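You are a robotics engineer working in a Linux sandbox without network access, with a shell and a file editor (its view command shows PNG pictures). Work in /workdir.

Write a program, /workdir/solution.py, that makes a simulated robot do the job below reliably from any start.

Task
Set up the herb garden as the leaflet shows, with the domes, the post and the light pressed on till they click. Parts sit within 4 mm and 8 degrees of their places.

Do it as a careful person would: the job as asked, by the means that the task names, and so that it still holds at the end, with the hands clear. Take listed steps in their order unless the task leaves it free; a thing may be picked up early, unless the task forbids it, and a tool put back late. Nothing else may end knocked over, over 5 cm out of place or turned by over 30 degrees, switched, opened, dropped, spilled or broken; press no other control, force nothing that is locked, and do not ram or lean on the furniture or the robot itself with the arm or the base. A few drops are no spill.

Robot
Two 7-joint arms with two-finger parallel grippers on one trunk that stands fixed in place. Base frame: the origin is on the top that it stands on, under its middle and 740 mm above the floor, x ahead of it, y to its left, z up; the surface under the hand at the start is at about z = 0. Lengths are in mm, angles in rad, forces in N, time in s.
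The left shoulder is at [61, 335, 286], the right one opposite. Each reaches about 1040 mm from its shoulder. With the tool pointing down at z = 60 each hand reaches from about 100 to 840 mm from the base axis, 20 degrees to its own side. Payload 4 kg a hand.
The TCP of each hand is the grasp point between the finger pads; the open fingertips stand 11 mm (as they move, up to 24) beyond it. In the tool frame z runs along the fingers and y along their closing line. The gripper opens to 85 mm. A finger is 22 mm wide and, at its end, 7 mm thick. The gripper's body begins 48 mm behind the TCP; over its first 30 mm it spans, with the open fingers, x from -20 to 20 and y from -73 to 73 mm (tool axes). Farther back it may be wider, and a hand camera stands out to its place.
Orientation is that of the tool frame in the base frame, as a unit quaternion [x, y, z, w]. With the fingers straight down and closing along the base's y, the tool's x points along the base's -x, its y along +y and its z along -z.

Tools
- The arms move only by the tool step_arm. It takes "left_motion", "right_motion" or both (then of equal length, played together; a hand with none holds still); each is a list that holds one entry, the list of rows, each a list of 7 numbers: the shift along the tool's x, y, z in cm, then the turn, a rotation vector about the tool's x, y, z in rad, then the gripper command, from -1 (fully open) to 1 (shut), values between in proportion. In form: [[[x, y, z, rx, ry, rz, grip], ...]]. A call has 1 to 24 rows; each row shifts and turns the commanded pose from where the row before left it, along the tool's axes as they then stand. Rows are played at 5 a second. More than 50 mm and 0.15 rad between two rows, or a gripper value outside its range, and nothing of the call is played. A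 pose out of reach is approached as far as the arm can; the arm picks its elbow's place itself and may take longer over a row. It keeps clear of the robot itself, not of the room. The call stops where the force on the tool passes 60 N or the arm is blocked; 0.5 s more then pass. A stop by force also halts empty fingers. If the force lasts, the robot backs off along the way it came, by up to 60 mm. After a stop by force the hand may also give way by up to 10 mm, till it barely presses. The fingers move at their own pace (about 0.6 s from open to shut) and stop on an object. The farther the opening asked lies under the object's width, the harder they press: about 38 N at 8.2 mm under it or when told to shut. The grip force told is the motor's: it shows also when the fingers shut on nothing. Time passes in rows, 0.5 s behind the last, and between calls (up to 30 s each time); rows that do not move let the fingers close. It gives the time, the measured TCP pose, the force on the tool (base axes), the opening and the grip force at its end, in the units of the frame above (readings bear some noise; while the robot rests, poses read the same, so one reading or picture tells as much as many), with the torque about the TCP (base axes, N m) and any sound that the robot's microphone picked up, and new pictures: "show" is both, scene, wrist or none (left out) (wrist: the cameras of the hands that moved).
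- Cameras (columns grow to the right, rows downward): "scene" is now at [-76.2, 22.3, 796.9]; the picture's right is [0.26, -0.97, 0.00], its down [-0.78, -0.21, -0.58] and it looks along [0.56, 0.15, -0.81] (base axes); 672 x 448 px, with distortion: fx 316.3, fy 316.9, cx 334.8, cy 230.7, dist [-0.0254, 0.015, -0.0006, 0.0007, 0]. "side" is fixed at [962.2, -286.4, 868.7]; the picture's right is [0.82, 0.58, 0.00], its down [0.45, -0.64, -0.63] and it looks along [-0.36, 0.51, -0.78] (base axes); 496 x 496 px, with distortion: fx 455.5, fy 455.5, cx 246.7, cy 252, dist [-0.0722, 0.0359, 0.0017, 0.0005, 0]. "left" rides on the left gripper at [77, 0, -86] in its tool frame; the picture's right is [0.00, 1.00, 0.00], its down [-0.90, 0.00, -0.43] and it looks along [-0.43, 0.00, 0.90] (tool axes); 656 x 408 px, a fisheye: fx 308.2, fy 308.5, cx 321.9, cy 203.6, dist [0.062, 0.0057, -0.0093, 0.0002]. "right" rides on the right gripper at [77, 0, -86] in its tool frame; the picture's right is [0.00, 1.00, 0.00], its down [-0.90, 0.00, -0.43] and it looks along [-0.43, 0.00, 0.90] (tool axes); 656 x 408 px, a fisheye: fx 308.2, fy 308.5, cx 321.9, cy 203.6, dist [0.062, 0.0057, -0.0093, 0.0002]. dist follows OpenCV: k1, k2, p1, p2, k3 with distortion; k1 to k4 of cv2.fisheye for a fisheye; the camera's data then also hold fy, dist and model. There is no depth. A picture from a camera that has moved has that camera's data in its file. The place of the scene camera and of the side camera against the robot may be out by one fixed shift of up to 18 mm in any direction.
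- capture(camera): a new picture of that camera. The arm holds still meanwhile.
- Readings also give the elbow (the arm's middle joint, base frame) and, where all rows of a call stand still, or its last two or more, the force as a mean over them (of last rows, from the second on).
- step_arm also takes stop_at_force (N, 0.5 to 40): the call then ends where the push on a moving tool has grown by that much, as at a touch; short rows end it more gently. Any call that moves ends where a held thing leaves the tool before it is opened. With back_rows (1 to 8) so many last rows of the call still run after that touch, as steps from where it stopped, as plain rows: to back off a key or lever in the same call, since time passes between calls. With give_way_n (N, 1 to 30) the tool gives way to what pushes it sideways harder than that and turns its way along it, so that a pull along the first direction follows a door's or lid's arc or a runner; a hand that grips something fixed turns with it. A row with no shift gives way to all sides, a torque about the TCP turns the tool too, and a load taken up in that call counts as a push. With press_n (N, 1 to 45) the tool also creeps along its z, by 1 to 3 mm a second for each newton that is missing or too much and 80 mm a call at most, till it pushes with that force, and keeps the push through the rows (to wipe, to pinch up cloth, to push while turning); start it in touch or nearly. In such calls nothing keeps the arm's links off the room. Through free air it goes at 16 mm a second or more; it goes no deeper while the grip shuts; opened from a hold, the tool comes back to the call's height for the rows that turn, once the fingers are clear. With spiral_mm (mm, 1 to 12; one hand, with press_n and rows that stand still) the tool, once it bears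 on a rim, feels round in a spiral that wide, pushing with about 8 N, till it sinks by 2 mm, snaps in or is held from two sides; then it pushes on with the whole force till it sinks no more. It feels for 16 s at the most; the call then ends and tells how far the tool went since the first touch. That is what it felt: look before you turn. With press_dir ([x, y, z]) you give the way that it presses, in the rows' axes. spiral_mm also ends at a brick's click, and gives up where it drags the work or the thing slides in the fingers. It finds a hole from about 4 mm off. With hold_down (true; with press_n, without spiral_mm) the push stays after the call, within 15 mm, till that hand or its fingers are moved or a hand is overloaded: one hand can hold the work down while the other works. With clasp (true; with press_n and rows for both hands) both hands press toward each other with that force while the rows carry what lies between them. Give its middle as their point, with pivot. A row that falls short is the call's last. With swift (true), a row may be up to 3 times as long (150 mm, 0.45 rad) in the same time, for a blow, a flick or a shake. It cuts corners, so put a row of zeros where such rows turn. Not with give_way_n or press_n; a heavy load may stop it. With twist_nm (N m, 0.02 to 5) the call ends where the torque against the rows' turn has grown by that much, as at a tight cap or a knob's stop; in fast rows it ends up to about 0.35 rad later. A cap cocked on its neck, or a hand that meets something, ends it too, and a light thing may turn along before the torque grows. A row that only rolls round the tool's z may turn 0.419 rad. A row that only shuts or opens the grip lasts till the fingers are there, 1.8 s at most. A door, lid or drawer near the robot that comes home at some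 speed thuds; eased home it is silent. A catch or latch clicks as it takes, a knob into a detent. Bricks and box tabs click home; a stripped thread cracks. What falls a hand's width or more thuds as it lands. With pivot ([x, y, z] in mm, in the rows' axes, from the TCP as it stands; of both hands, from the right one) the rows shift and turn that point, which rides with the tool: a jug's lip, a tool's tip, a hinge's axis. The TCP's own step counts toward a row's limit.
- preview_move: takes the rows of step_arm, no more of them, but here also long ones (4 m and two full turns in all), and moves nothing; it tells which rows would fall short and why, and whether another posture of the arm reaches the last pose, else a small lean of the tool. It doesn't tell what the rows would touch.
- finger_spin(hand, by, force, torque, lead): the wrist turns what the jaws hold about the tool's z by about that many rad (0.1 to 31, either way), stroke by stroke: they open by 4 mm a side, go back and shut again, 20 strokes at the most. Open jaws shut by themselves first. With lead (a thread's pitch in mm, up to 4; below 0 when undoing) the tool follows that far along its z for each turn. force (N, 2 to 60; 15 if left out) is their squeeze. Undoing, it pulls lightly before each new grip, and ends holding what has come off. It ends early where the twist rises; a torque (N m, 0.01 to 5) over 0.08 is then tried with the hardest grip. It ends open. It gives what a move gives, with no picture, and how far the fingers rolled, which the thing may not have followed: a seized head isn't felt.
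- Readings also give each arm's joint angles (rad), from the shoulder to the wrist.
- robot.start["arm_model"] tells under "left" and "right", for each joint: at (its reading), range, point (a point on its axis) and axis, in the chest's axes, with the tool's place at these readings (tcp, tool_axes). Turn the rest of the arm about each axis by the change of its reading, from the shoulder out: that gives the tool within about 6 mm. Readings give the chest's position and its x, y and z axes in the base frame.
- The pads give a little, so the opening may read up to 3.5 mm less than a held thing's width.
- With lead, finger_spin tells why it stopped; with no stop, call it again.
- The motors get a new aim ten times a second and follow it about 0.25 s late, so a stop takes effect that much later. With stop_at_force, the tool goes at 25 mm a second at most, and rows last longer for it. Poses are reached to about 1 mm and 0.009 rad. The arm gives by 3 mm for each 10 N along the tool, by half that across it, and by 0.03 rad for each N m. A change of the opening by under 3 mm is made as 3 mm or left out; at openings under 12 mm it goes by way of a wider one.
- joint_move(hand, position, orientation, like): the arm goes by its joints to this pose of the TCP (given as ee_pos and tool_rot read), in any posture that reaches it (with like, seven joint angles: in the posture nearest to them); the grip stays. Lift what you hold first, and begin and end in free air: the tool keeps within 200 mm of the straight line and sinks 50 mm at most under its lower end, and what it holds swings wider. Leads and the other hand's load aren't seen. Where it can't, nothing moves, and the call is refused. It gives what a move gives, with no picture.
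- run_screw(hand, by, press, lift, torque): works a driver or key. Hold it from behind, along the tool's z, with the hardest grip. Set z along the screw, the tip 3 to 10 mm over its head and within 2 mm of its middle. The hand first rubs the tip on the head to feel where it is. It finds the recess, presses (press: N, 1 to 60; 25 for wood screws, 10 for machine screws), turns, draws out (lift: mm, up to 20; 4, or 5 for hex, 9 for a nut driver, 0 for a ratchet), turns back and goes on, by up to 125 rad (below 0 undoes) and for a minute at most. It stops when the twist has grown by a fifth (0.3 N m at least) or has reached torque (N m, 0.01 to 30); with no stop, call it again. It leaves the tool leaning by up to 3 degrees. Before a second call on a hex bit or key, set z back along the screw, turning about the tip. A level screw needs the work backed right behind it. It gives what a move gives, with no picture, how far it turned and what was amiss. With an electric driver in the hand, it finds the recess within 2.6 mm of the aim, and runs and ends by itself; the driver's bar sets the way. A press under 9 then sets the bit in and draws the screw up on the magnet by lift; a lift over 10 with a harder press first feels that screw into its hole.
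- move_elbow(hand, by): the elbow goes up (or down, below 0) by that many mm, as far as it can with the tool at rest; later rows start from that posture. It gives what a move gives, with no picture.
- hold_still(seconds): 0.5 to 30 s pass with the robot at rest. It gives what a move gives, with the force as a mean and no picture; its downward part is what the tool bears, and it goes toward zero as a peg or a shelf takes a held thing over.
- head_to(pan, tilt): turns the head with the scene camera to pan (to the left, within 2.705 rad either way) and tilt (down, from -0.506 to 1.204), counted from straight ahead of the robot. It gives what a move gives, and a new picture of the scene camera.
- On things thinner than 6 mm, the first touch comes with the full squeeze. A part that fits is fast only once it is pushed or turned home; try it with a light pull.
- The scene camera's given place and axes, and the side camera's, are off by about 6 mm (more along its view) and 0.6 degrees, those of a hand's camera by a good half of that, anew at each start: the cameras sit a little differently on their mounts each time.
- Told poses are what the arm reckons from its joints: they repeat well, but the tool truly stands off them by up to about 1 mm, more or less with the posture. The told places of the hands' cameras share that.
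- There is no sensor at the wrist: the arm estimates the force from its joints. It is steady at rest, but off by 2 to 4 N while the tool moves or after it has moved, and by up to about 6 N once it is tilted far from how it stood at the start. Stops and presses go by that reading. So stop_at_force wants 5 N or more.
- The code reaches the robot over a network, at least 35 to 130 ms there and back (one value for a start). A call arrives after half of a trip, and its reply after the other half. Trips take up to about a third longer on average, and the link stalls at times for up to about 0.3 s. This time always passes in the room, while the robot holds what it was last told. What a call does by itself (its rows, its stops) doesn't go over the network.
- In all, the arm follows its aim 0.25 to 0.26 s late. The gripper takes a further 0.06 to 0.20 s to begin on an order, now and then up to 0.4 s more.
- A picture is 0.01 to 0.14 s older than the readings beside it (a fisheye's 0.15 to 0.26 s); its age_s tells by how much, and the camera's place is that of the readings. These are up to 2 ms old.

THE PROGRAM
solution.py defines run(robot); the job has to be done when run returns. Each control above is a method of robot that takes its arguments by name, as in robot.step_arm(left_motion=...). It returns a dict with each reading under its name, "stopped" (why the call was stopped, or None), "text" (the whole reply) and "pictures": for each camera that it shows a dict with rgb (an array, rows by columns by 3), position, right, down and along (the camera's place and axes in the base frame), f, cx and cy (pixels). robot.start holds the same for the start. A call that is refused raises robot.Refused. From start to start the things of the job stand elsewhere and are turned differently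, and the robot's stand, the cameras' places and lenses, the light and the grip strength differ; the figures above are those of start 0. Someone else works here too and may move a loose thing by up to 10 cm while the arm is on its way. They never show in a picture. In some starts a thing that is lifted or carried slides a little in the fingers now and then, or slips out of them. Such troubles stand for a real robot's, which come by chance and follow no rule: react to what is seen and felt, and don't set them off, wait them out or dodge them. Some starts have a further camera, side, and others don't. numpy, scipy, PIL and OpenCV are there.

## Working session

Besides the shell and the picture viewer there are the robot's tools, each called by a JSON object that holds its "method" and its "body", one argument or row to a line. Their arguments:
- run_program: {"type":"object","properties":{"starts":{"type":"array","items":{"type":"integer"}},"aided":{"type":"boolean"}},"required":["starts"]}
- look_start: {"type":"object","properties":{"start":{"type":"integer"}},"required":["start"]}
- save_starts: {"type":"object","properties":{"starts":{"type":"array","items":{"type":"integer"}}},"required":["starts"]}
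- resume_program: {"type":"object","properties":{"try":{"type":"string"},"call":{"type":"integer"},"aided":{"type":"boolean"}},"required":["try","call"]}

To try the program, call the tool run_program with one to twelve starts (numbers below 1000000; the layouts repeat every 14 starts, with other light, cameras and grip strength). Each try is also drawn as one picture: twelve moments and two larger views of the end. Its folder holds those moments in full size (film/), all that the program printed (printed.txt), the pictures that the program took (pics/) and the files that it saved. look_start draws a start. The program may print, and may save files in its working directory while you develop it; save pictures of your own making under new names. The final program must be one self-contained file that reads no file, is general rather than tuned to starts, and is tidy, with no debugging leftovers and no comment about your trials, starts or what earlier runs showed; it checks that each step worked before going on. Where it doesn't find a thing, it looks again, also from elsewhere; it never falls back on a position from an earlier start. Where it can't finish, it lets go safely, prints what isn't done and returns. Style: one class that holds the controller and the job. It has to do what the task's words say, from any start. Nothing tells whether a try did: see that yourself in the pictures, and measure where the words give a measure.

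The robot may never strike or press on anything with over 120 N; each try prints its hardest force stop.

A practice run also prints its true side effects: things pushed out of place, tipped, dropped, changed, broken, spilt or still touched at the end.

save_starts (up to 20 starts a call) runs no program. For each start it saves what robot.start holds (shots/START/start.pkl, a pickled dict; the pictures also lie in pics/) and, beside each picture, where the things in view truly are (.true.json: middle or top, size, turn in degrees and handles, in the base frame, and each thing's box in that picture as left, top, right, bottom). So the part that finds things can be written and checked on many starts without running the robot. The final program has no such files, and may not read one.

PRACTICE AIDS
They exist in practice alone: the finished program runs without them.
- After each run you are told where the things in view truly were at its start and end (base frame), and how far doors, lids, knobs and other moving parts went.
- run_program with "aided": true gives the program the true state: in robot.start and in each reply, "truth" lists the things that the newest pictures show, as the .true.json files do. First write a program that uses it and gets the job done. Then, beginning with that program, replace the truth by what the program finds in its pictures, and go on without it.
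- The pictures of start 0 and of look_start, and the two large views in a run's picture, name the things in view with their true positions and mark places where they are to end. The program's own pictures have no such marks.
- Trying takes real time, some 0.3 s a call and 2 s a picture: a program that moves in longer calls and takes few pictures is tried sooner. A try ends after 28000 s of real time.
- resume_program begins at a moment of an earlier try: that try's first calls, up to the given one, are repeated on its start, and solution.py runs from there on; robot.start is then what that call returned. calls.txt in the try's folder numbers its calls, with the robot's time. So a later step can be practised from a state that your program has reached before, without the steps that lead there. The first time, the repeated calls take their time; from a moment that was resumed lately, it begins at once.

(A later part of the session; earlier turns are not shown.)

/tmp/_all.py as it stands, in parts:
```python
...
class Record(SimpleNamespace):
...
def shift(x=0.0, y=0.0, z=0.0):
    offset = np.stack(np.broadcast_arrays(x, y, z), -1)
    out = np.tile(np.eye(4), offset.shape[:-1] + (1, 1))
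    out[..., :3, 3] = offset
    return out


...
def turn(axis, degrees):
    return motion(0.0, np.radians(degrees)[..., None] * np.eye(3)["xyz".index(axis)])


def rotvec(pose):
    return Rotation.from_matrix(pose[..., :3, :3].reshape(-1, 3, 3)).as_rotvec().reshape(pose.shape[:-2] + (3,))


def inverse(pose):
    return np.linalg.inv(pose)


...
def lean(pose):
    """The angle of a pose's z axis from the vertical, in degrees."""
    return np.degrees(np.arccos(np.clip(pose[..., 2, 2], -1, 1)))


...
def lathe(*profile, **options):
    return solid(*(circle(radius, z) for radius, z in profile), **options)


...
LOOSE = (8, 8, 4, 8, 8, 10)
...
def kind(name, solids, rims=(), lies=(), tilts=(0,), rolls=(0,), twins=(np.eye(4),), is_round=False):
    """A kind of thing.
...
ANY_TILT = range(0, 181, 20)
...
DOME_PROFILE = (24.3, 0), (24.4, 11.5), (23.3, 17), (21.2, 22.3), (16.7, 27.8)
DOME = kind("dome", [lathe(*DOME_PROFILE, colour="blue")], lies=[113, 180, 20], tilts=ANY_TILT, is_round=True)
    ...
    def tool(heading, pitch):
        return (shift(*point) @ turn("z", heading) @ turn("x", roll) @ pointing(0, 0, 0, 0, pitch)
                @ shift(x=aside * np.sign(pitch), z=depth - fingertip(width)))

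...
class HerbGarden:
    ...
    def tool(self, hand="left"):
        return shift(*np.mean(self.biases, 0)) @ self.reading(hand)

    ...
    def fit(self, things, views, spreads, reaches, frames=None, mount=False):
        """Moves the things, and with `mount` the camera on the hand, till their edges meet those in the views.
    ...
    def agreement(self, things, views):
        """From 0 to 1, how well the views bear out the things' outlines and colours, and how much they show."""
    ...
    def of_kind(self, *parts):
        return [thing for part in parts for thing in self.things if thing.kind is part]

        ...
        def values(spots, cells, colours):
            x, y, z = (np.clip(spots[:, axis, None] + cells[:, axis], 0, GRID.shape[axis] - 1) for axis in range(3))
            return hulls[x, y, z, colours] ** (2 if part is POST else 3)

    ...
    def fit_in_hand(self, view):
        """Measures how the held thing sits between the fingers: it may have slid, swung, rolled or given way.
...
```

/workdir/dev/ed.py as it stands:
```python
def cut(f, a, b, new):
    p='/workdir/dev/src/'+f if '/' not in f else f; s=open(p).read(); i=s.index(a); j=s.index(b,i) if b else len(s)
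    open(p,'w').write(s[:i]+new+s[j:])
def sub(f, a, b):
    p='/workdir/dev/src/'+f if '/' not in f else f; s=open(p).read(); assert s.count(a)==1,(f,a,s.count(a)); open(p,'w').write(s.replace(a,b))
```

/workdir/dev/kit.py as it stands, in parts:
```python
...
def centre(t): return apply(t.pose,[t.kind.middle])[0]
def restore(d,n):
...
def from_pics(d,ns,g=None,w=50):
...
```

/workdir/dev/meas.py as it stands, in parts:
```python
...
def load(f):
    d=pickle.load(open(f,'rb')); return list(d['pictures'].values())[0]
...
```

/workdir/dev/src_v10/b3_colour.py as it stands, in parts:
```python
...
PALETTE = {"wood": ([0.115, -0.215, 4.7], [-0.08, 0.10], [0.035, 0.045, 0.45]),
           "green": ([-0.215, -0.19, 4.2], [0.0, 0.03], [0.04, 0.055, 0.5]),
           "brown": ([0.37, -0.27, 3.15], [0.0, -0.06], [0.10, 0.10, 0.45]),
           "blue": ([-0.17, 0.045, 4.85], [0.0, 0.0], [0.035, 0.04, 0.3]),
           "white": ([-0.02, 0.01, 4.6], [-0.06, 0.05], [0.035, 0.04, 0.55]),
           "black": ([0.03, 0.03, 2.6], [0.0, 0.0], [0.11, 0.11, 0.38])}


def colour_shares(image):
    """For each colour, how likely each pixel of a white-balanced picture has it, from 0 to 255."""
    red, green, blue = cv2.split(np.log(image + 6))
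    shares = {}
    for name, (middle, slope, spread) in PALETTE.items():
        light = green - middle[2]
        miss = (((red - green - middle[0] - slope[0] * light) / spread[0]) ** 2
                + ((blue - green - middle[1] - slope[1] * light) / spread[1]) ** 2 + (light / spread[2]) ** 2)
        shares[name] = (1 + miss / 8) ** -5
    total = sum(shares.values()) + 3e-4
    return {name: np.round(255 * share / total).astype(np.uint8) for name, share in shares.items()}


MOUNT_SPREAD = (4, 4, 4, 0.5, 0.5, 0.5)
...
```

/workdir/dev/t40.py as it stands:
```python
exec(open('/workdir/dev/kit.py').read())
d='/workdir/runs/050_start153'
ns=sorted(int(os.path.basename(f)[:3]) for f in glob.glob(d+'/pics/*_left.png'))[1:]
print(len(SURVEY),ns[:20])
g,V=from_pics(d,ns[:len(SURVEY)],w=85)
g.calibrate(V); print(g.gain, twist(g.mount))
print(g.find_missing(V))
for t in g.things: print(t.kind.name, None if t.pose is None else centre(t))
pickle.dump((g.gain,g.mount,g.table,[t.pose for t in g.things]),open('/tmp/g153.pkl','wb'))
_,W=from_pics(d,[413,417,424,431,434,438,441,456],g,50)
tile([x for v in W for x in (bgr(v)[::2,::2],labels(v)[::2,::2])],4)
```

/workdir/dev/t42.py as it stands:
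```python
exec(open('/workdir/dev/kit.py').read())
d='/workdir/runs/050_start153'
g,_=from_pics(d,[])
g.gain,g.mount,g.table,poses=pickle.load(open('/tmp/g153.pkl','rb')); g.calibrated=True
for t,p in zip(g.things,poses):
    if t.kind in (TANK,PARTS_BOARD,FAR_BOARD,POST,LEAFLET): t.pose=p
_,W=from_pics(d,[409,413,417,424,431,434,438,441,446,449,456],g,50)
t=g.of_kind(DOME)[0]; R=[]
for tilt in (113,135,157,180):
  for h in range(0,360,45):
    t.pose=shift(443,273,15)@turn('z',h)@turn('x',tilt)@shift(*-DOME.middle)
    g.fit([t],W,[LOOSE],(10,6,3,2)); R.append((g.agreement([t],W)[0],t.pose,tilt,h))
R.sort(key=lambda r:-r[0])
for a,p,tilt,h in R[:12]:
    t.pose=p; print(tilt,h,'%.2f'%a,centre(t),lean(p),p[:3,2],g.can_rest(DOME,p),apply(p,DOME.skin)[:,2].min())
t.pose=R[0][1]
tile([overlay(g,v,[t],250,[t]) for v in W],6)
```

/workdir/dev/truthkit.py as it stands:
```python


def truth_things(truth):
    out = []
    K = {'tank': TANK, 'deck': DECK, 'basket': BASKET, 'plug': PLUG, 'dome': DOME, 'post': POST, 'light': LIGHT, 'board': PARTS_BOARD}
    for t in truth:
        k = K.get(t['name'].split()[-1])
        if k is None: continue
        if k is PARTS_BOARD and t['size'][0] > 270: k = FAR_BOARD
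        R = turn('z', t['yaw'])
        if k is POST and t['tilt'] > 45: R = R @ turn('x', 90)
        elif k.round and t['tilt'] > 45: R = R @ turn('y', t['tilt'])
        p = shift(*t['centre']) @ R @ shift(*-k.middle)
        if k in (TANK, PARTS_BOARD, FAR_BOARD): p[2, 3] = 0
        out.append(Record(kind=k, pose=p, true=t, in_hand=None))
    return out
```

View /tmp/m.png

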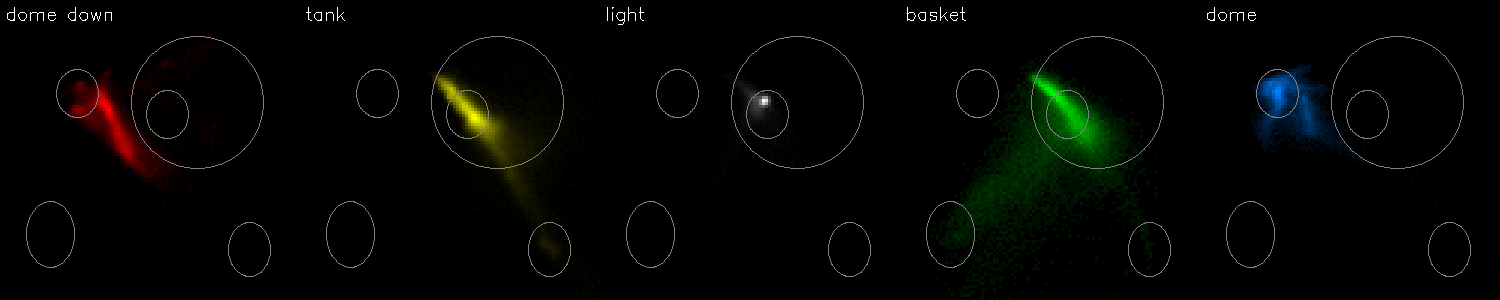

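```bash
cd /workdir; python - <<'E'
import json,glob
f=glob.glob('shots/3/pics/*true.json')+glob.glob('shots/3/*true.json')
d=json.load(open(f[0])); d=d if isinstance(d,list) else list(d.values())[0]
for t in d:
    if 'dome' in str(t) or 'basket' in str(t): print(t)
E
cat dev/src/f_job.py
```

```text
    # ------------------------------------------------------------ handling

    def rise(self):
        """Lifts the hand clear of the table, after backing it out along its fingers as far as that takes."""
        start, points, ways = self.tool(), self.moving_points(), []
        for back in (30, 70, 120) if self.held is None and start[2, 3] < 150 else (0, 30, 70, 120):
            out = start @ shift(z=-back)
            top = shift(z=max(145 - apply(out, points)[:, 2].min(), 30)) @ out
            room = self.gaps(between(out, top, [0.35, 0.7, 1]), points, self.obstacles(), 4.0).min()
            ways.append((room - back / 30, out, top))
        _, out, top = max(ways, key=lambda way: way[0])
        self.line(out, 10.0)
        self.line(top, 15.0)

    def holding(self):
        return self.width() > max(self.grip.shut + 0.8, 2.0) and abs(self.width() - self.grip.width) < 9

    def expect_holding(self):
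        if not self.holding():
            raise Setback("the " + self.held.kind.name + " slipped out")

    def sight(self, thing):
        """Looks at a thing that the hand is about to take."""
        view, before = self.look(), thing.pose
        self.check(view, thing)
        spin = 0.01 if thing.kind.round and lean(before) < 5 else 4
        if self.follow([thing], [view], (4, 4, 0.3, 0.3, 0.3, spin)) is False:
            self.lose(thing)
            raise Setback("moved: " + thing.kind.name)
        if np.linalg.norm(apply(thing.pose - before, [thing.kind.middle])) > 5:
            raise Setback("the " + thing.kind.name + " has shifted")
        if thing.kind is POST:
            self.check_key(thing, view)

    def check_key(self, post, view):
        """Makes sure how the post is turned about its length, which shows only from near."""
        pose, options = post.pose, []
        for twin in self.twins(POST, pose):
            post.pose = pose @ twin
            self.fit([post], [view], [FLAT if lean(pose) < 5 else (2, 2, 1.5, 1, 1, 1)], (5, 3, 2, 2))
            options.append((self.agreement([post], [view])[0], post.pose))
        agreement, best = max(options, key=lambda option: option[0])
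        post.pose = pose
        if agreement > options[0][0] + self.key_margin and apart(pose, best)[1] > 12:
            post.pose = best
            self.key_margin *= 1.6
            raise Setback("the post is turned otherwise")

    def fetch(self, thing, grip):
        """Picks a thing up, looking at it twice on the way in."""
        self.grip = grip
        self.travel(thing.pose @ grip.tool @ shift(z=-APPROACH), grip.wide)
        self.sight(thing)
        self.settle(thing.pose @ grip.tool @ shift(z=-22), tolerance=2.0)
        self.sight(thing)
        goal = thing.pose @ grip.tool
        try:
            self.settle(goal)
            self.set_jaws(grip.shut)
            if not self.holding():
                raise Setback("the fingers missed the " + thing.kind.name)
        except Setback:
            self.set_jaws(grip.wide)
            self.lose(thing, fell=True)
            raise
        self.held, self.taken_at, self.misses, self.tries_left = thing, goal, 0, 5
        holds = between(grip.hold, grip.tool, [0, 0.5, 1] if apart(grip.hold, grip.tool)[1] > 1 else [0])
        self.as_gripped = shift(*(inverse(self.tool()) @ goal)[:3, 3] * [1, 0, 1]) @ inverse(holds)
        thing.in_hand = self.as_gripped[0]
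        self.expect_free(self.line(shift(z=LIFT) @ goal, 12.0))
        self.inspect()

    def inspect(self, least=0.35):
        """Looks at the held thing and past it; returns the garden's offset in that view."""
        view = self.look()
        self.expect_holding()
        if self.fit_in_hand(view) < 0.33:
            self.tries_left = 0
            raise Setback("the " + self.held.kind.name + " isn't held as it should be")
        return self.check(view, least=least)

    def let_go(self):
        thing, grip = self.held, self.grip
        thing.pose = self.tool() @ thing.in_hand
        self.set_jaws(min(grip.width + 12, grip.wide))
        self.held = None
        self.line(self.tool() @ shift(z=-APPROACH), 12.0)

    def lower(self):
        """Lowers what the hand holds, if anything, till it rests on something, and lets go."""
        thing = self.held
        if thing:
            self.line(shift(z=-self.tool()[2, 3]) @ self.tool(), 5.0, stop_at_force=5)
            self.let_go()
            self.lose(thing, fell=True)

    def put_back(self):
        """Returns what the hand holds, if anything, to where it was taken."""
        if self.held:
            self.travel(shift(z=LIFT) @ self.taken_at)
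            self.lower()

    def set_down(self, spot):
        """Stands the held thing on a spot."""
        thing = self.held
        self.travel(shift(z=LIFT) @ spot @ inverse(thing.in_hand))
        self.inspect()
        self.settle(shift(z=8) @ spot @ inverse(thing.in_hand), tolerance=2.0)
        if thing.kind is POST:
            self.inspect()
            self.settle(shift(z=8) @ spot @ inverse(thing.in_hand), tolerance=2.0)
        self.line(shift(z=-11) @ self.tool(), 3.0, stop_at_force=5)
        self.line(shift(z=0.4) @ self.tool())
        self.let_go()
        thing.set_downs += 1
        thing.pose = shift(*(thing.pose - spot)[:2, 3]) @ spot
        if lean(spot) > 10:
            self.lose(thing)
        elif not self.follow([thing], [self.look()], (3, 3, 0.3, 0.3, 0.3, 3)):
            self.lose(thing, fell=True)
            raise Setback("the " + thing.kind.name + " didn't stay")

    def nudge(self, thing):
        """Slides a thing that can't be taken where it lies into the open."""
        start, end, on_top = self.plan_nudge(thing)
        self.travel(start @ shift(z=-APPROACH), 0.0)
        self.sight(thing)
        try:
            self.settle(start, tolerance=2.0)
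            if on_top:
                self.line(shift(z=-20) @ start, 3.0, stop_at_force=5)
                self.line(shift(*(end - start)[:3, 3]) @ self.tool(), 7.0, **self.pressing(7))
            else:
                self.line(end, 5.0, stop_at_force=6)
                self.line(between(self.tool(), start, [0.15])[0])
            self.rise()
        finally:
            self.lose(thing, fell=True)

    def make_room(self, thing):
        """Gets a thing within the hand's reach: takes a neighbour away, or else pushes the thing."""
        self.crowded = thing
        clearing = self.plan_clearing(thing)
        if clearing:
            return self.fetch(*clearing)
        try:
            self.nudge(thing)
        except Setback:
            self.lose(thing, fell=True)
            raise

    def pressing(self, force):
        return {"press_n": force, "press_dir": (-self.tool()[2, :3]).tolist()}

    def press(self, force, rows, **options):
        """Pushes straight down."""
        self.play([self.tool()] * rows, **self.pressing(force), **options)

    def push_home(self, thing, height, entered):
        """Presses the held thing down, feeling for the way in till its height is under `entered`."""
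        part = thing.kind
        if height() > 3 and not thing.clicked:
            self.press(10, 8)
        if entered < height() < (part.entry - 3 if part is POST else np.inf) and not thing.clicked:
            self.press(12, 2, spiral_mm=4)
        # Pushed any harder, a dome would only slide in the fingers.
        for force in (part.push,) if part is DOME else (part.push, part.push + 10):
            if part.button and height() < entered and not thing.clicked:
                self.press(force, 6)
        self.press(3, 4)

    def insert(self, seat, index):
        """Puts the held thing into its seat, presses it home and lets go."""
        thing, part = self.held, self.held.kind
        pose = self.seat_poses(seat)[index]
        self.travel(shift(z=part.lead) @ pose @ inverse(thing.in_hand))
        offset = self.inspect(0.55)
        goal = offset @ pose @ inverse(thing.in_hand)
        thing.clicked = False
        tip = apply(thing.in_hand, [part.foot])[0]
        drop = float(self.release_height(Record(hold=inverse(thing.in_hand), width=self.grip.width), pose,
                                         pose[2, 3] + part.ledge))
        entered = drop + part.inside

        def height():
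            return (apply(self.tool(), [tip]) - apply(goal, [tip]))[0, 2]

        # The post's foot is too far from the hand to slide on the rim, so it is set down anew a little aside.
        for aside in (0, 2, -2, 4, -4) if part is POST else (0,):
            self.settle(shift(*aside * pose[:2, 0], part.entry + 6) @ goal, tip)
            self.line(shift(z=(drop or -3) - height()) @ self.tool(), 4.0, stop_at_force=7)
            if part.push:
                self.push_home(thing, height, entered)
            if thing.clicked or not self.holding():
                break
        if not thing.clicked:
            self.expect_holding()
            if height() > entered:
                self.line(shift(z=part.lead) @ goal, 10.0)
                self.misses += 1
                self.garden_measured = False
                raise Setback("the " + part.name + " doesn't go in")
            self.check(self.look(), least=0.55)
        self.let_go()
        thing.pose = pose
        self.confirm(thing)

    def confirm(self, thing):
        """Makes sure that a part that has just been let go is in its seat."""
        view = self.look()
        offset = self.check(view, thing)
        thing.pose = offset @ thing.pose
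        there = self.follow([thing], [view], IN_SEAT, 0.45 if thing.clicked else 0.6)
        thing.pose = inverse(offset) @ thing.pose
        if not (there and self.take_seat(thing)):
            self.lose(thing, fell=True)

    def press_from_above(self, thing):
        """Presses a part that is in its seat with the shut fingers till it clicks."""
        top = apply(thing.pose, [thing.kind.button])[0]
        heading, tilt = (grid.ravel() for grid in np.meshgrid(np.arange(0, 360, 15), [0, 10, 20]))
        tools = pointing(*top, heading, tilt) @ shift(z=-fingertip(0.0) - 1)
        cost = self.rate(thing, tools, [Record(width=0.0, wide=0.0)] * len(tools), LIFT) + tilt
        if not np.isfinite(cost).any():
            raise Setback("the " + thing.kind.name + " can't be pressed")
        self.travel(shift(z=LIFT) @ tools[cost.argmin()], 0.0)
        tool = self.check(self.look()) @ tools[cost.argmin()]
        self.settle(shift(z=thing.kind.entry) @ tool)
        self.line(shift(z=-4) @ tool, 3.0, stop_at_force=6)
        self.press(10, 6)
        if self.tool()[2, 3] < tool[2, 3] + thing.kind.inside and not thing.clicked:
            self.press(thing.kind.push + 10, 8)
        silent = not thing.clicked
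        self.press(3, 4)
        if silent and self.tool()[2, 3] < tool[2, 3] - 0.3:  # it was home already
            thing.clicked = True
        self.line(shift(z=LIFT) @ self.tool(), 12.0)
        self.garden_measured = False
        if not thing.clicked:
            self.unseat(thing)
            raise Setback("the " + thing.kind.name + " doesn't click")

    # ------------------------------------------------------------ the job

    def list_seats(self):
        """The places of the parts in the leaflet's order, each given on the part that carries it."""
        def seat(part, carrier, *offset):
            return Record(kind=part, carrier=carrier, offset=shift(*offset), thing=None)

        tank = Record(thing=self.tank)
        deck, post = seat(DECK, tank, 0, 0, 72), seat(POST, tank, 0, SOCKET_Y, 50)
        baskets = [seat(BASKET, deck, x, 0, -29) for x in HOLES]
        return ([deck] + baskets + [seat(PLUG, basket, 0, 0, 3) for basket in baskets]
                + [seat(DOME, basket, 0, 0, 43) for basket in baskets] + [post, seat(LIGHT, post, 0, -SOCKET_Y, 182)])

    def seat_poses(self, seat):
        """All the poses that a part may have in a seat."""
        carrier = seat.carrier.thing.pose if seat.carrier.thing else self.seat_poses(seat.carrier)[0]
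        turns = AROUND if seat.kind.round else (0, 180) if seat.kind is DECK else (0,)
        return carrier @ seat.offset @ turn("z", np.array(turns))

    def free_seats(self, part):
        return [seat for seat in self.seats if seat.kind is part and seat.thing is None]

    def free_poses(self, part):
        return np.concatenate([self.seat_poses(seat) for seat in self.free_seats(part)])

    def due(self):
        """The kind of part that comes next in the leaflet."""
        return next((seat.kind for seat in self.seats if seat.thing is None), None)

    def take_seat(self, thing):
        """Counts a thing as fitted if it is in a free seat; one that has yet to click may stand a little high."""
        for seat in self.seats:
            if seat.kind is thing.kind and seat.thing is None and seat.carrier.thing:
                poses = self.seat_poses(seat)
                pose = poses[apart(poses, thing.pose)[1].argmin()]
                error = inverse(pose) @ thing.pose
                foot = apply(error, [thing.kind.foot])[0] - thing.kind.foot
                high = thing.kind.entry if thing.kind.button else 3.5
                if np.linalg.norm(foot[:2]) < 3.5 and -3.5 < foot[2] < high and lean(error) < 7 and (
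                        thing.kind.round or abs(heading_of(error)) < 6):
                    seat.thing, thing.seated, thing.pose = thing, True, pose
                    self.garden_measured &= thing.kind not in (DECK, DOME, POD, LIGHT) and self.due() is not DOME
                    return True
        return False

    def unseat(self, thing):
        """Takes a thing and what it carries off the list of those fitted, so that they are looked for again.

        A basket with its dome clicked on counts from then on as a single thing, a pod.
        """
        seat = next(seat for seat in self.seats if seat.thing is thing)
        if thing.kind is DOME and thing.clicked:
            seat, thing = seat.carrier, seat.carrier.thing
        carried = [other for other in self.seats if other.carrier is seat and other.thing]
        if any(other.kind is DOME and other.thing.clicked for other in carried):
            seat.kind = thing.kind = POD
        for other in carried:
            if thing.kind is POD:
                self.seats.remove(other)
                self.things.remove(other.thing)
            else:
                self.unseat(other.thing)
        seat.thing, thing.seated = None, False
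        self.lose(thing, fell=True)

    def choose(self, part):
        """The loose thing of a kind to take next, with its plan if there is any; the awkward ones go first."""
        loose, plans = [thing for thing in self.of_kind(part) if not thing.seated], []
        for thing in sorted(loose, key=lambda thing: -lean(thing.pose)):
            plan = self.plan_or_none(thing)
            if plan and plan.spot is None:
                return thing, plan
            if plan:
                plans.append((thing, plan))
        return plans[0] if plans else (loose[self.chance.integers(len(loose))], None)

    def take_next(self):
        """Picks up the next part. The light is moved into reach early, while the arm can still pass low."""
        early = self.due() is BASKET and self.light_tries > 0
        thing, plan = self.choose(LIGHT if early else self.due())
        self.light_tries -= early
        if early and plan and plan.spot is None:
            self.light_tries = 0
        elif plan is None:
            self.make_room(thing)
        else:
            if thing.kind is LIGHT and plan.spot is None:
                self.measure_post()
            self.fetch(thing, plan.grip)

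    def deliver(self):
        """Takes the held thing to a free seat, or else to a spot where it can be gripped anew."""
        self.tries_left -= 1
        if self.tries_left < 0:
            return self.put_back() if self.tries_left > -4 else self.lower()
        thing = self.held
        measured = Record(**{**vars(self.grip), "hold": inverse(thing.in_hand)})
        free, poses = self.free_seats(thing.kind), self.free_poses(thing.kind)
        if self.grip.fits and thing.kind is self.due() and self.misses < 2:
            as_planned = max(apart(measured.hold, self.grip.hold)) < 3.5
            for grip in [measured, self.grip] if as_planned else [measured]:
                cost, which = self.fitting_costs(thing, [grip], poses)
                if np.isfinite(cost[0]):
                    number, index = divmod(which[0], len(poses) // len(free))
                    return self.insert(free[number], index)
        try:
            spot = self.plan_spot(thing, poses, [(0.0, measured)]).spot
        except Setback:
            self.tries_left = 0
            raise
        self.set_down(spot)

    def advance(self):
        """Does the next piece of the job; returns False once there is none."""
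        if self.table is None:
            self.park_right_hand()
            self.survey()
        if self.missing():
            self.search()
        for thing in self.things:
            if not thing.seated and thing is not self.held:
                self.take_seat(thing)
        unpressed = [thing for thing in self.garden()[1:] if thing.kind.button and not thing.clicked]
        if not self.garden_measured:
            self.review()
        elif self.held:
            self.deliver()
        elif unpressed:
            self.press_from_above(unpressed[0])
        elif self.due():
            self.take_next()
        else:
            return False
        return True

    def review(self):
        """Measures the garden and how its open baskets sit, and makes sure that no part has left its seat."""
        views = self.measure_garden()
        if len(self.garden()) == 2:
            self.fit(self.garden(), views, [FLAT, FLAT], (2.5, 2))
        self.garden_measured = True
        for seat in self.seats:
            agreement, shown = self.agreement([seat.thing], views) if seat.thing else (1, 0)
            if shown > 30 and agreement < 0.35:
                self.unseat(seat.thing)
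                self.garden_measured = False
                raise Setback("the " + seat.kind.name + " has left its seat")
        for seat in self.free_seats(DOME) if self.due() is DOME else ():
            basket = seat.carrier.thing
            basket.pose = self.seat_poses(seat.carrier)[0]
            self.fit([basket], views, [PLAY], (3, 2, 1.5))

    def measure_post(self):
        """Finds where the top of the fitted post is, which the light will hide."""
        post = self.of_kind(POST)[0]
        views = self.look_from(self.vantages(apply(post.pose, [POST.button])[0] - [0, 0, 25], 3, 110.0))
        if not self.follow([thing for thing in self.garden() if thing is not post], views, STEADY):
            self.lose(self.tank)
            raise Setback("the tank has been moved")
        post.pose = self.seat_poses(self.seats[-2])[0]
        self.fit([post], views, [(0.5, 0.5, 0.5, 0.7, 0.7, 1.5)], (4, 2.5, 1.5, 1.5), [post.pose @ shift(z=15)])

    def recover(self):
        """Gets the hand clear after a setback, and gives up for lost what is no longer in it."""
        if self.aim is not None:
            self.failed_aims.append(self.aim)
        self.wait(1.0)
        if self.held and not self.holding():
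            self.held.pose = self.tool() @ self.held.in_hand
            self.lose(self.held, fell=True)
            self.held = None
            self.set_jaws(self.grip.wide)
        self.rise()

    def attempt(self, step):
        """Runs a step and returns what it returns; after a setback, gets clear and returns True."""
        try:
            return step()
        except Stuck as stuck:
            print("Stopping:", stuck)
            return False
        except (Setback, self.robot.Refused, ValueError) as setback:
            print("Setback:", setback)
            return step == self.recover or self.attempt(self.recover) is not False

    def run(self):
        fewest, tries = len(self.seats), 0
        while tries < 30 and self.attempt(self.advance):
            free = sum(seat.thing is None for seat in self.seats)
            fewest, tries = (free, 0) if free < fewest else (fewest, tries + 1)
        for step in (self.put_back, self.put_back, self.lower, lambda: self.travel(PARKED)):
            self.attempt(step)
        undone = [seat.kind.name for seat in self.seats
                  if seat.thing is None or seat.kind.button and not seat.thing.clicked]
        print("Not done: " + ", ".join(undone) if undone else "The herb garden is set up.")


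def run(robot):
    HerbGarden(robot).run()Traceback (most recent call last):
  File "<stdin>", line 4, in <module>
TypeError: 'float' object is not iterable
```

```bash
cd /workdir; cp -r dev/src dev/src_v11; grep -o '{[^{}]*dome[^{}]*}' shots/3/pics/*scene.true.json | head -3; head -c 900 shots/3/pics/*scene.true.json; echo; cat > dev/src/b3_colour.py.new <<'E'
E
rm dev/src/b3_colour.py.new
python - <<'E'
exec(open('dev/ed.py').read())
sub('b3_colour.py','''           "black": ([0.03, 0.03, 2.6], [0.0, 0.0], [0.11, 0.11, 0.38])}
''','''           "black": ([0.03, 0.03, 2.6], [0.0, 0.0], [0.11, 0.11, 0.38])}
BLUE_OVER_WOOD = ([-0.11, -0.01, 4.72], [-0.1, 0.17], [0.022, 0.03, 0.22])
''')
cut('b3_colour.py','''    shares = {}
    for name''','''    total = sum(''','''
    def likeness(middle, slope, spread):
        light = green - middle[2]
        miss = (((red - green - middle[0] - slope[0] * light) / spread[0]) ** 2
                + ((blue - green - middle[1] - slope[1] * light) / spread[1]) ** 2 + (light / spread[2]) ** 2)
        return (1 + miss / 8) ** -5

    shares = {name: likeness(*colour) for name, colour in PALETTE.items()}
    shares["blue"] = np.maximum(shares["blue"], likeness(*BLUE_OVER_WOOD))
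''')
E
sed -n 1,40p dev/src/b3_colour.py; python dev/t42.py | head -5; python dev/t40.py | tail -0
```

```text
{"name": "grow dome", "centre": [229.0, 292.0, 25.0], "size": [49.0, 48.0, 29.0], "yaw": -180.0, "tilt": 0, "foot_top_z": [10.0, 39.0], "box": [300, 252, 318, 270]}
{"name": "grow dome", "centre": [229.0, 202.0, 25.0], "size": [49.0, 48.0, 29.0], "yaw": -180.0, "tilt": 0, "foot_top_z": [10.0, 39.0], "box": [330, 265, 349, 285]}
{"name": "grow dome", "centre": [229.0, 112.0, 25.0], "size": [49.0, 48.0, 29.0], "yaw": -180.0, "tilt": 0, "foot_top_z": [10.0, 39.0], "box": [361, 280, 381, 300]}
{"time_s": 0.0, "things": [{"name": "herb garden tank", "centre": [574.0, 232.0, 39.0], "size": [270.0, 148.0, 78.0], "yaw": 1.0, "tilt": 0, "foot_top_z": [0.0, 78.0], "box": [354, 136, 420, 222]}, {"name": "grow deck", "centre": [809.0, 170.0, 22.0], "size": [270.0, 116.0, 23.0], "yaw": -90.0, "tilt": 0, "foot_top_z": [10.0, 33.0], "box": [385, 118, 454, 157]}, {"name": "grow basket", "centre": [378.0, 325.0, 36.0], "size": [49.0, 48.0, 52.0], "yaw": 13.0, "tilt": 0, "foot_top_z": [10.0, 62.0], "box": [316, 200, 333, 220]}, {"name": "peat plug", "centre": [224.0, 363.0, 28.0], "size": [29.0, 28.0, 56.0], "yaw": -168.0, "tilt": 0, "foot_top_z": [0.0, 56.0], "box": [277, 240, 290, 257]}, {"name": "grow basket", "centre": [369.0, 202.0, 36.0], "size": [49.0, 48.0, 52.0], "yaw": -180.0, "tilt": 0, "foot_top_z": [10.0, 62.0], "box": [354, 219, 372, 239]}, {"name": "peat plug", "centre": [317


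# Each colour's log red/green, log blue/green and log green, how the first two follow the third, and the spreads.
PALETTE = {"wood": ([0.115, -0.215, 4.7], [-0.08, 0.10], [0.035, 0.045, 0.45]),
           "green": ([-0.215, -0.19, 4.2], [0.0, 0.03], [0.04, 0.055, 0.5]),
           "brown": ([0.37, -0.27, 3.15], [0.0, -0.06], [0.10, 0.10, 0.45]),
           "blue": ([-0.17, 0.045, 4.85], [0.0, 0.0], [0.035, 0.04, 0.3]),
           "white": ([-0.02, 0.01, 4.6], [-0.06, 0.05], [0.035, 0.04, 0.55]),
           "black": ([0.03, 0.03, 2.6], [0.0, 0.0], [0.11, 0.11, 0.38])}
BLUE_OVER_WOOD = ([-0.11, -0.01, 4.72], [-0.1, 0.17], [0.022, 0.03, 0.22])


def colour_shares(image):
    """For each colour, how likely each pixel of a white-balanced picture has it, from 0 to 255."""
    red, green, blue = cv2.split(np.log(image + 6))

    def likeness(middle, slope, spread):
        light = green - middle[2]
        miss = (((red - green - middle[0] - slope[0] * light) / spread[0]) ** 2
                + ((blue - green - middle[1] - slope[1] * light) / spread[1]) ** 2 + (light / spread[2]) ** 2)
        return (1 + miss / 8) ** -5

    shares = {name: likeness(*colour) for name, colour in PALETTE.items()}
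    shares["blue"] = np.maximum(shares["blue"], likeness(*BLUE_OVER_WOOD))
    total = sum(shares.values()) + 3e-4
    return {name: np.round(255 * share / total).astype(np.uint8) for name, share in shares.items()}


MOUNT_SPREAD = (4, 4, 4, 0.5, 0.5, 0.5)
FLAT = (8, 8, 0.05, 0.03, 0.03, 6)
LOOSE = (8, 8, 4, 8, 8, 10)
IN_SEAT = (1.5, 1.5, 3, 2, 2, 2)
PLAY = (1.2, 1.2, 0.5, 0.03, 0.03, 0.03)
STEADY = (1.5, 1.5, 0.7, 0.05, 0.05, 0.3)
CELL = 5.0
GRID = np.stack(np.meshgrid(np.arange(70, 1180, CELL), np.arange(-140, 470, CELL), np.arange(0, 150, CELL),
                            indexing="ij"), -1).astype(np.float32)


def template(part, rest):
180 0 0.63 [441.73 273.06  14.81] 176.78180437543622 [ 0.01 -0.06 -1.  ] False -0.009709406931872167
180 315 0.63 [441.73 273.06  14.81] 176.78180437543668 [ 0.01 -0.06 -1.  ] False -0.009709406931737163
180 45 0.63 [441.73 273.06  14.81] 176.78180437543702 [ 0.01 -0.06 -1.  ] False -0.009709406931683873
180 270 0.63 [441.73 273.06  14.81] 176.78180437543838 [ 0.01 -0.06 -1.  ] False -0.009709406931413866
180 225 0.63 [441.73 273.06  14.81] 176.78180437543713 [ 0.01 -0.06 -1.  ] False -0.009709406931467157Exception ignored on flushing sys.stdout:
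BrokenPipeError: [Errno 32] Broken pipe
```

View /tmp/m.png

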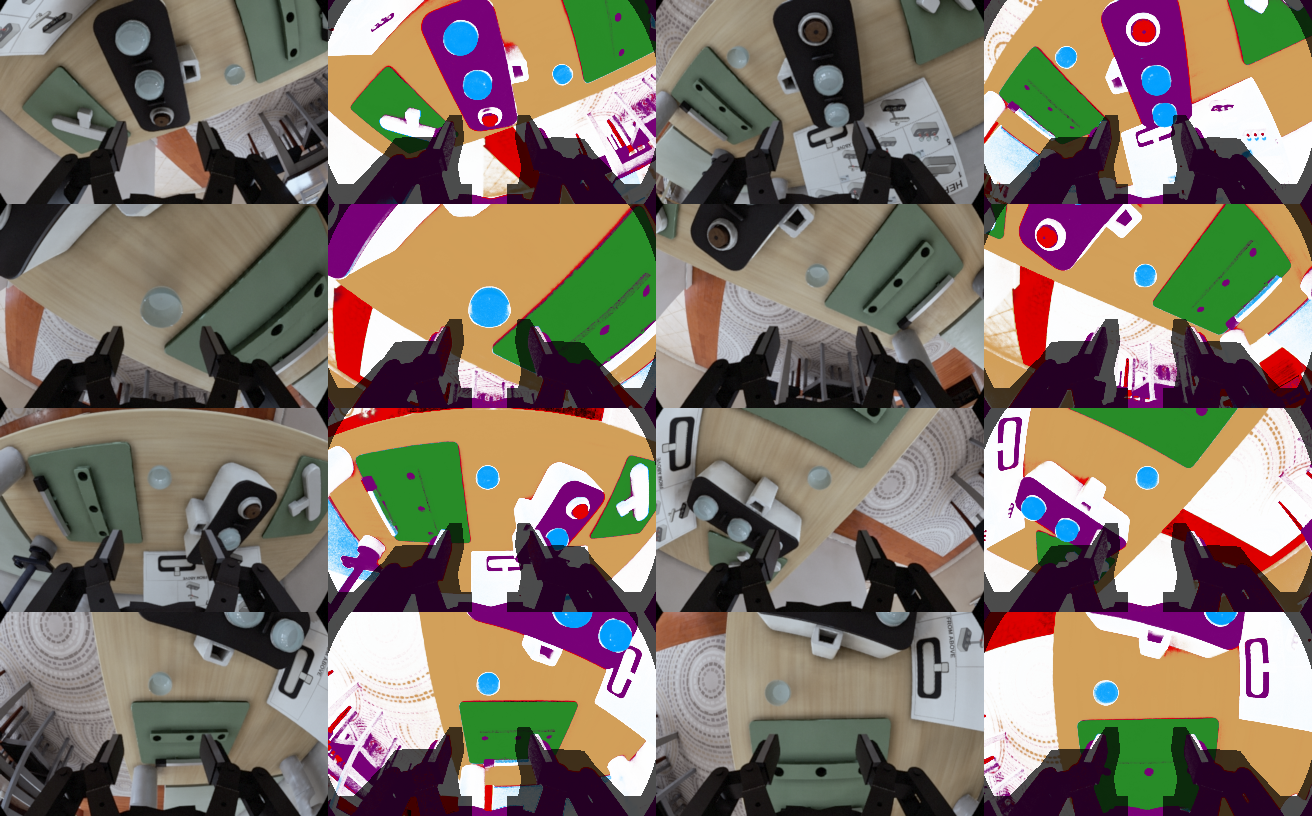

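```bash
cd /workdir; python - <<'E'
exec(open('dev/ed.py').read())
cut('b3_colour.py','''    shares["blue"] = np.maximum''','''

MOUNT_SPREAD''','''    total, tinted = sum(shares.values()) + 3e-4, likeness(*BLUE_OVER_WOOD)
    shares["blue"] = np.maximum(shares["blue"], tinted * total / (tinted + total))
    return {name: np.round(255 * share / total).astype(np.uint8) for name, share in shares.items()}
''')
E
sed -n 10,30p dev/src/b3_colour.py
nproc; grep -h "FETCH dome" runs/04[0-9]*/log.txt runs/03[0-9]*/log.txt | awk '{for(i=1;i<=NF;i++) if($i=="tilt"){print int($(i+1)/20)*20; break}}' | sort -n | uniq -c; grep -H "FETCH dome" runs/0[234]*/log.txt | awk '{for(i=1;i<=NF;i++) if($i=="tilt"){if($(i+1)>50) print substr($0,1,130); break}}'
```

```text
BLUE_OVER_WOOD = ([-0.11, -0.01, 4.72], [-0.1, 0.17], [0.022, 0.03, 0.22])


def colour_shares(image):
    """For each colour, how likely each pixel of a white-balanced picture has it, from 0 to 255."""
    red, green, blue = cv2.split(np.log(image + 6))

    def likeness(middle, slope, spread):
        light = green - middle[2]
        miss = (((red - green - middle[0] - slope[0] * light) / spread[0]) ** 2
                + ((blue - green - middle[1] - slope[1] * light) / spread[1]) ** 2 + (light / spread[2]) ** 2)
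        return (1 + miss / 8) ** -5

    shares = {name: likeness(*colour) for name, colour in PALETTE.items()}
    total, tinted = sum(shares.values()) + 3e-4, likeness(*BLUE_OVER_WOOD)
    shares["blue"] = np.maximum(shares["blue"], tinted * total / (tinted + total))
    return {name: np.round(255 * share / total).astype(np.uint8) for name, share in shares.items()}


MOUNT_SPREAD = (4, 4, 4, 0.5, 0.5, 0.5)
FLAT = (8, 8, 0.05, 0.03, 0.03, 6)
2
    201 0
     26 20
      3 100
      2 160
runs/039_start0/log.txt: 255.4 FETCH dome at [839.4 301.6  25.3] tilt 179.9 yaw 101.7 | err [ 0.6 -0.6  0.2] true tilt 180 yaw 102
runs/039_start0/log.txt: 347.5 FETCH dome at [268.8  -4.6  20.8] tilt 113.0 yaw 93.1 | err [-0.9  0.1 -0.3] true tilt 113 yaw -76 
runs/039_start0/log.txt: 404.3 FETCH dome at [275.7   3.5  20.4] tilt 112.3 yaw 110.5 | err [-0.1 -0.8 -0.6] true tilt 113 yaw -60
runs/039_start12/log.txt: 267.1 FETCH dome at [889.3 130.8  25.5] tilt 179.7 yaw 108.3 | err [-0.3 -0.2  0.5] true tilt 180 yaw 10
runs/039_start12/log.txt: 366.7 FETCH dome at [266.6  -8.7  21.3] tilt 111.6 yaw 93.9 | err [-1.  -0.7  0.3] true tilt 113 yaw -85
```

```bash
cd /workdir; cat > dev/t47.py <<'E'
exec(open('/workdir/dev/kit.py').read())
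import re as _re
PROFILES={'old':DOME_PROFILE,
 'a':((24.2,0),(24.2,11.5),(23.1,17.3),(20.7,23),(15,29)),
 'b':((24.0,0),(24.0,11.5),(22.8,17.3),(20.2,23),(14.3,29)),
 'c':((24.1,0),(23.9,11),(22.6,17.3),(19.8,23.3),(14.3,29))}
def setp(p):
    k=kind("dome",[lathe(*p,colour="blue")],lies=[113,180,20],tilts=ANY_TILT,is_round=True)
    for a in ('solids','edges','corners','middle','radius','skin','rests','tumbles'): setattr(DOME,a,getattr(k,a))
def each(name,fn):
    for k,p in PROFILES.items():
        setp(p); print(name,k,fn())
    setp(PROFILES['old'])
d='/workdir/runs/050_start153'
g,_=from_pics(d,[])
g.gain,g.mount,g.table,poses=pickle.load(open('/tmp/g153.pkl','rb')); g.calibrated=True
_,W=from_pics(d,[409,413,417,424,431,434,438,441,449,456,459,475,481],g,50)
t=g.of_kind(DOME)[0]
def f():
    t.pose=shift(443,273,15)@turn('x',180)@shift(*-DOME.middle); g.fit([t],W,[LOOSE],(6,3,2))
    return centre(t),round(lean(t.pose)),np.array([g.agreement([t],[v])[0] for v in W])
each('153',f)
# close views of loose and held domes
loose,held=[],[]
for d in sorted(glob.glob('/workdir/runs/049_*'))+['/workdir/runs/039_start0','/workdir/runs/039_start12']:
    L=open(d+'/log.txt').read()
    loose+=[(d,int(n)) for n in _re.findall(r'follow v(\d+) True.* dome at',L)]
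    held+=[(d,int(n)) for n in _re.findall(r'in hand v(\d+) .* dome at',L)]
R={k:[] for k in PROFILES}
for d,n in loose:
    g,v,r=restore(d,n); eye=v.tool[:3,3]
    t=min([t for t in g.of_kind(DOME) if t.pose is not None and not t.seated and t is not g.held] or [None],key=lambda t:t and np.linalg.norm(centre(t)-eye))
    if t is None: continue
    p0=t.pose
    for k,p in PROFILES.items():
        setp(p); t.pose=p0; g.fit([t],[v],[(4,4,.3,.3,.3,.01)],(8,4,2.5,2))
        R[k].append(np.r_[lean(p0),g.agreement([t],[v])[0],v.tool[:3,:3].T@(t.pose-p0)[:3,3]])
for k in R:
    a=np.array(R[k])
    for lo,hi in ((0,5),(5,45),(45,150),(150,181)):
        s=a[(a[:,0]>=lo)&(a[:,0]<hi)]
        if len(s): print('loose',k,lo,len(s),'mean',s[:,1:].mean(0),'min',s[:,1].min().round(2),'sd',s[:,2:].std(0))
R={k:[] for k in PROFILES}
for d,n in held:
    g,v,r=restore(d,n); t=g.held; h=t.in_hand
    for k,p in PROFILES.items():
        setp(p); t.in_hand=h; a=g.fit_in_hand(v)
        m=inverse(g.as_gripped[0])@t.in_hand
        R[k].append(np.r_[lean(t.pose),a,(t.in_hand-g.as_gripped[0])[:3,3],np.degrees(rotvec(t.in_hand@inverse(g.as_gripped[0])))])
for k in R:
    a=np.array(R[k]); s=a[a[:,0]<45]
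    print('held',k,len(s),'median',np.median(s[:,1:],0),'min',s[:,1].min().round(2),'sd',s[:,2:].std(0), a[a[:,0]>45,1])
E
python dev/t47.py
```

```text
153 old (array([441.61, 272.93,  14.53]), 176, array([0.58, 0.54, 0.6 , 0.69, 0.54, 0.67, 0.48, 0.64, 0.43, 0.48, 0.67, 0.65, 0.68]))
153 a (array([441.73, 272.95,  14.11]), 176, array([0.61, 0.56, 0.6 , 0.71, 0.58, 0.71, 0.5 , 0.66, 0.44, 0.5 , 0.69, 0.66, 0.7 ]))
153 b (array([442.08, 272.91,  14.52]), 176, array([0.71, 0.65, 0.63, 0.74, 0.63, 0.74, 0.63, 0.7 , 0.52, 0.55, 0.71, 0.69, 0.76]))
153 c (array([442.1 , 273.01,  14.42]), 176, array([0.71, 0.67, 0.64, 0.76, 0.66, 0.76, 0.62, 0.68, 0.54, 0.53, 0.72, 0.7 , 0.76]))
loose old 0 68 mean [ 0.81 -0.31  0.01  0.2 ] min 0.0 sd [0.73 0.54 0.42]
loose old 5 14 mean [ 0.74 -0.76  0.16  0.4 ] min 0.66 sd [0.67 0.42 0.38]
loose old 45 8 mean [ 0.77 -0.58 -0.11  0.36] min 0.68 sd [0.48 0.23 0.47]
loose old 150 4 mean [ 0.93 -0.18  0.18 -0.05] min 0.9 sd [0.05 0.27 0.1 ]
loose a 0 68 mean [ 0.8  -0.19 -0.    0.08] min 0.0 sd [0.84 0.51 0.47]
loose a 5 14 mean [ 0.73 -0.91  0.28  0.42] min 0.65 sd [0.65 0.47 0.34]
loose a 45 8 mean [ 0.77 -0.56 -0.26  0.34] min 0.68 sd [0.58 0.26 0.51]
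loose a 150 4 mean [ 0.93 -0.18  0.21 -0.13] min 0.91 sd [0.05 0.27 0.1 ]
loose b 0 68 mean [ 0.85 -0.14  0.02  0.01] min 0.0 sd [0.85 0.5  0.44]
loose b 5 14 mean [ 0.8  -0.87  0.4   0.41] min 0.7 sd [0.64 0.54 0.33]
loose b 45 8 mean [ 0.82 -0.46 -0.45  0.2 ] min 0.75 sd [0.41 0.26 0.4 ]
loose b 150 4 mean [ 0.93 -0.15  0.22 -0.26] min 0.91 sd [0.06 0.26 0.11]
loose c 0 68 mean [ 0.78 -0.29  0.07  0.05] min 0.0 sd [0.91 0.58 0.46]
loose c 5 14 mean [ 0.73 -1.59  0.51  0.68] min 0.64 sd [1.16 0.6  0.42]
loose c 45 8 mean [ 0.78 -0.25 -0.5   0.05] min 0.68 sd [0.34 0.26 0.32]
loose c 150 4 mean [ 0.93 -0.25  0.22 -0.37] min 0.9 sd [0.06 0.26 0.13]
held old 52 median [ 0.77 -0.24  0.28  0.04 -0.31 -0.17 -0.  ] min 0.65 sd [0.54 0.22 1.05 0.28 0.85 0.12] [0.95 0.9  0.85 0.68 0.67 0.77 0.95 0.95 0.76 0.74]
held a 52 median [ 0.75  0.04  0.24  0.18 -0.28  0.39  0.04] min 0.63 sd [1.01 0.25 1.28 0.33 1.85 0.16] [0.92 0.9  0.86 0.63 0.64 0.75 0.93 0.95 0.74 0.72]
held b 52 median [ 0.83  0.06  0.16  0.06 -0.2   0.14  0.02] min 0.67 sd [0.73 0.23 1.27 0.29 0.48 0.16] [0.91 0.87 0.86 0.68 0.71 0.82 0.92 0.95 0.75 0.79]
held c 52 median [ 0.75  0.02  0.17  0.04 -0.23  0.17  0.02] min 0.63 sd [0.75 0.22 1.27 0.27 0.58 0.16] [0.87 0.9  0.86 0.62 0.66 0.71 0.85 0.95 0.74 0.7 ]
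```

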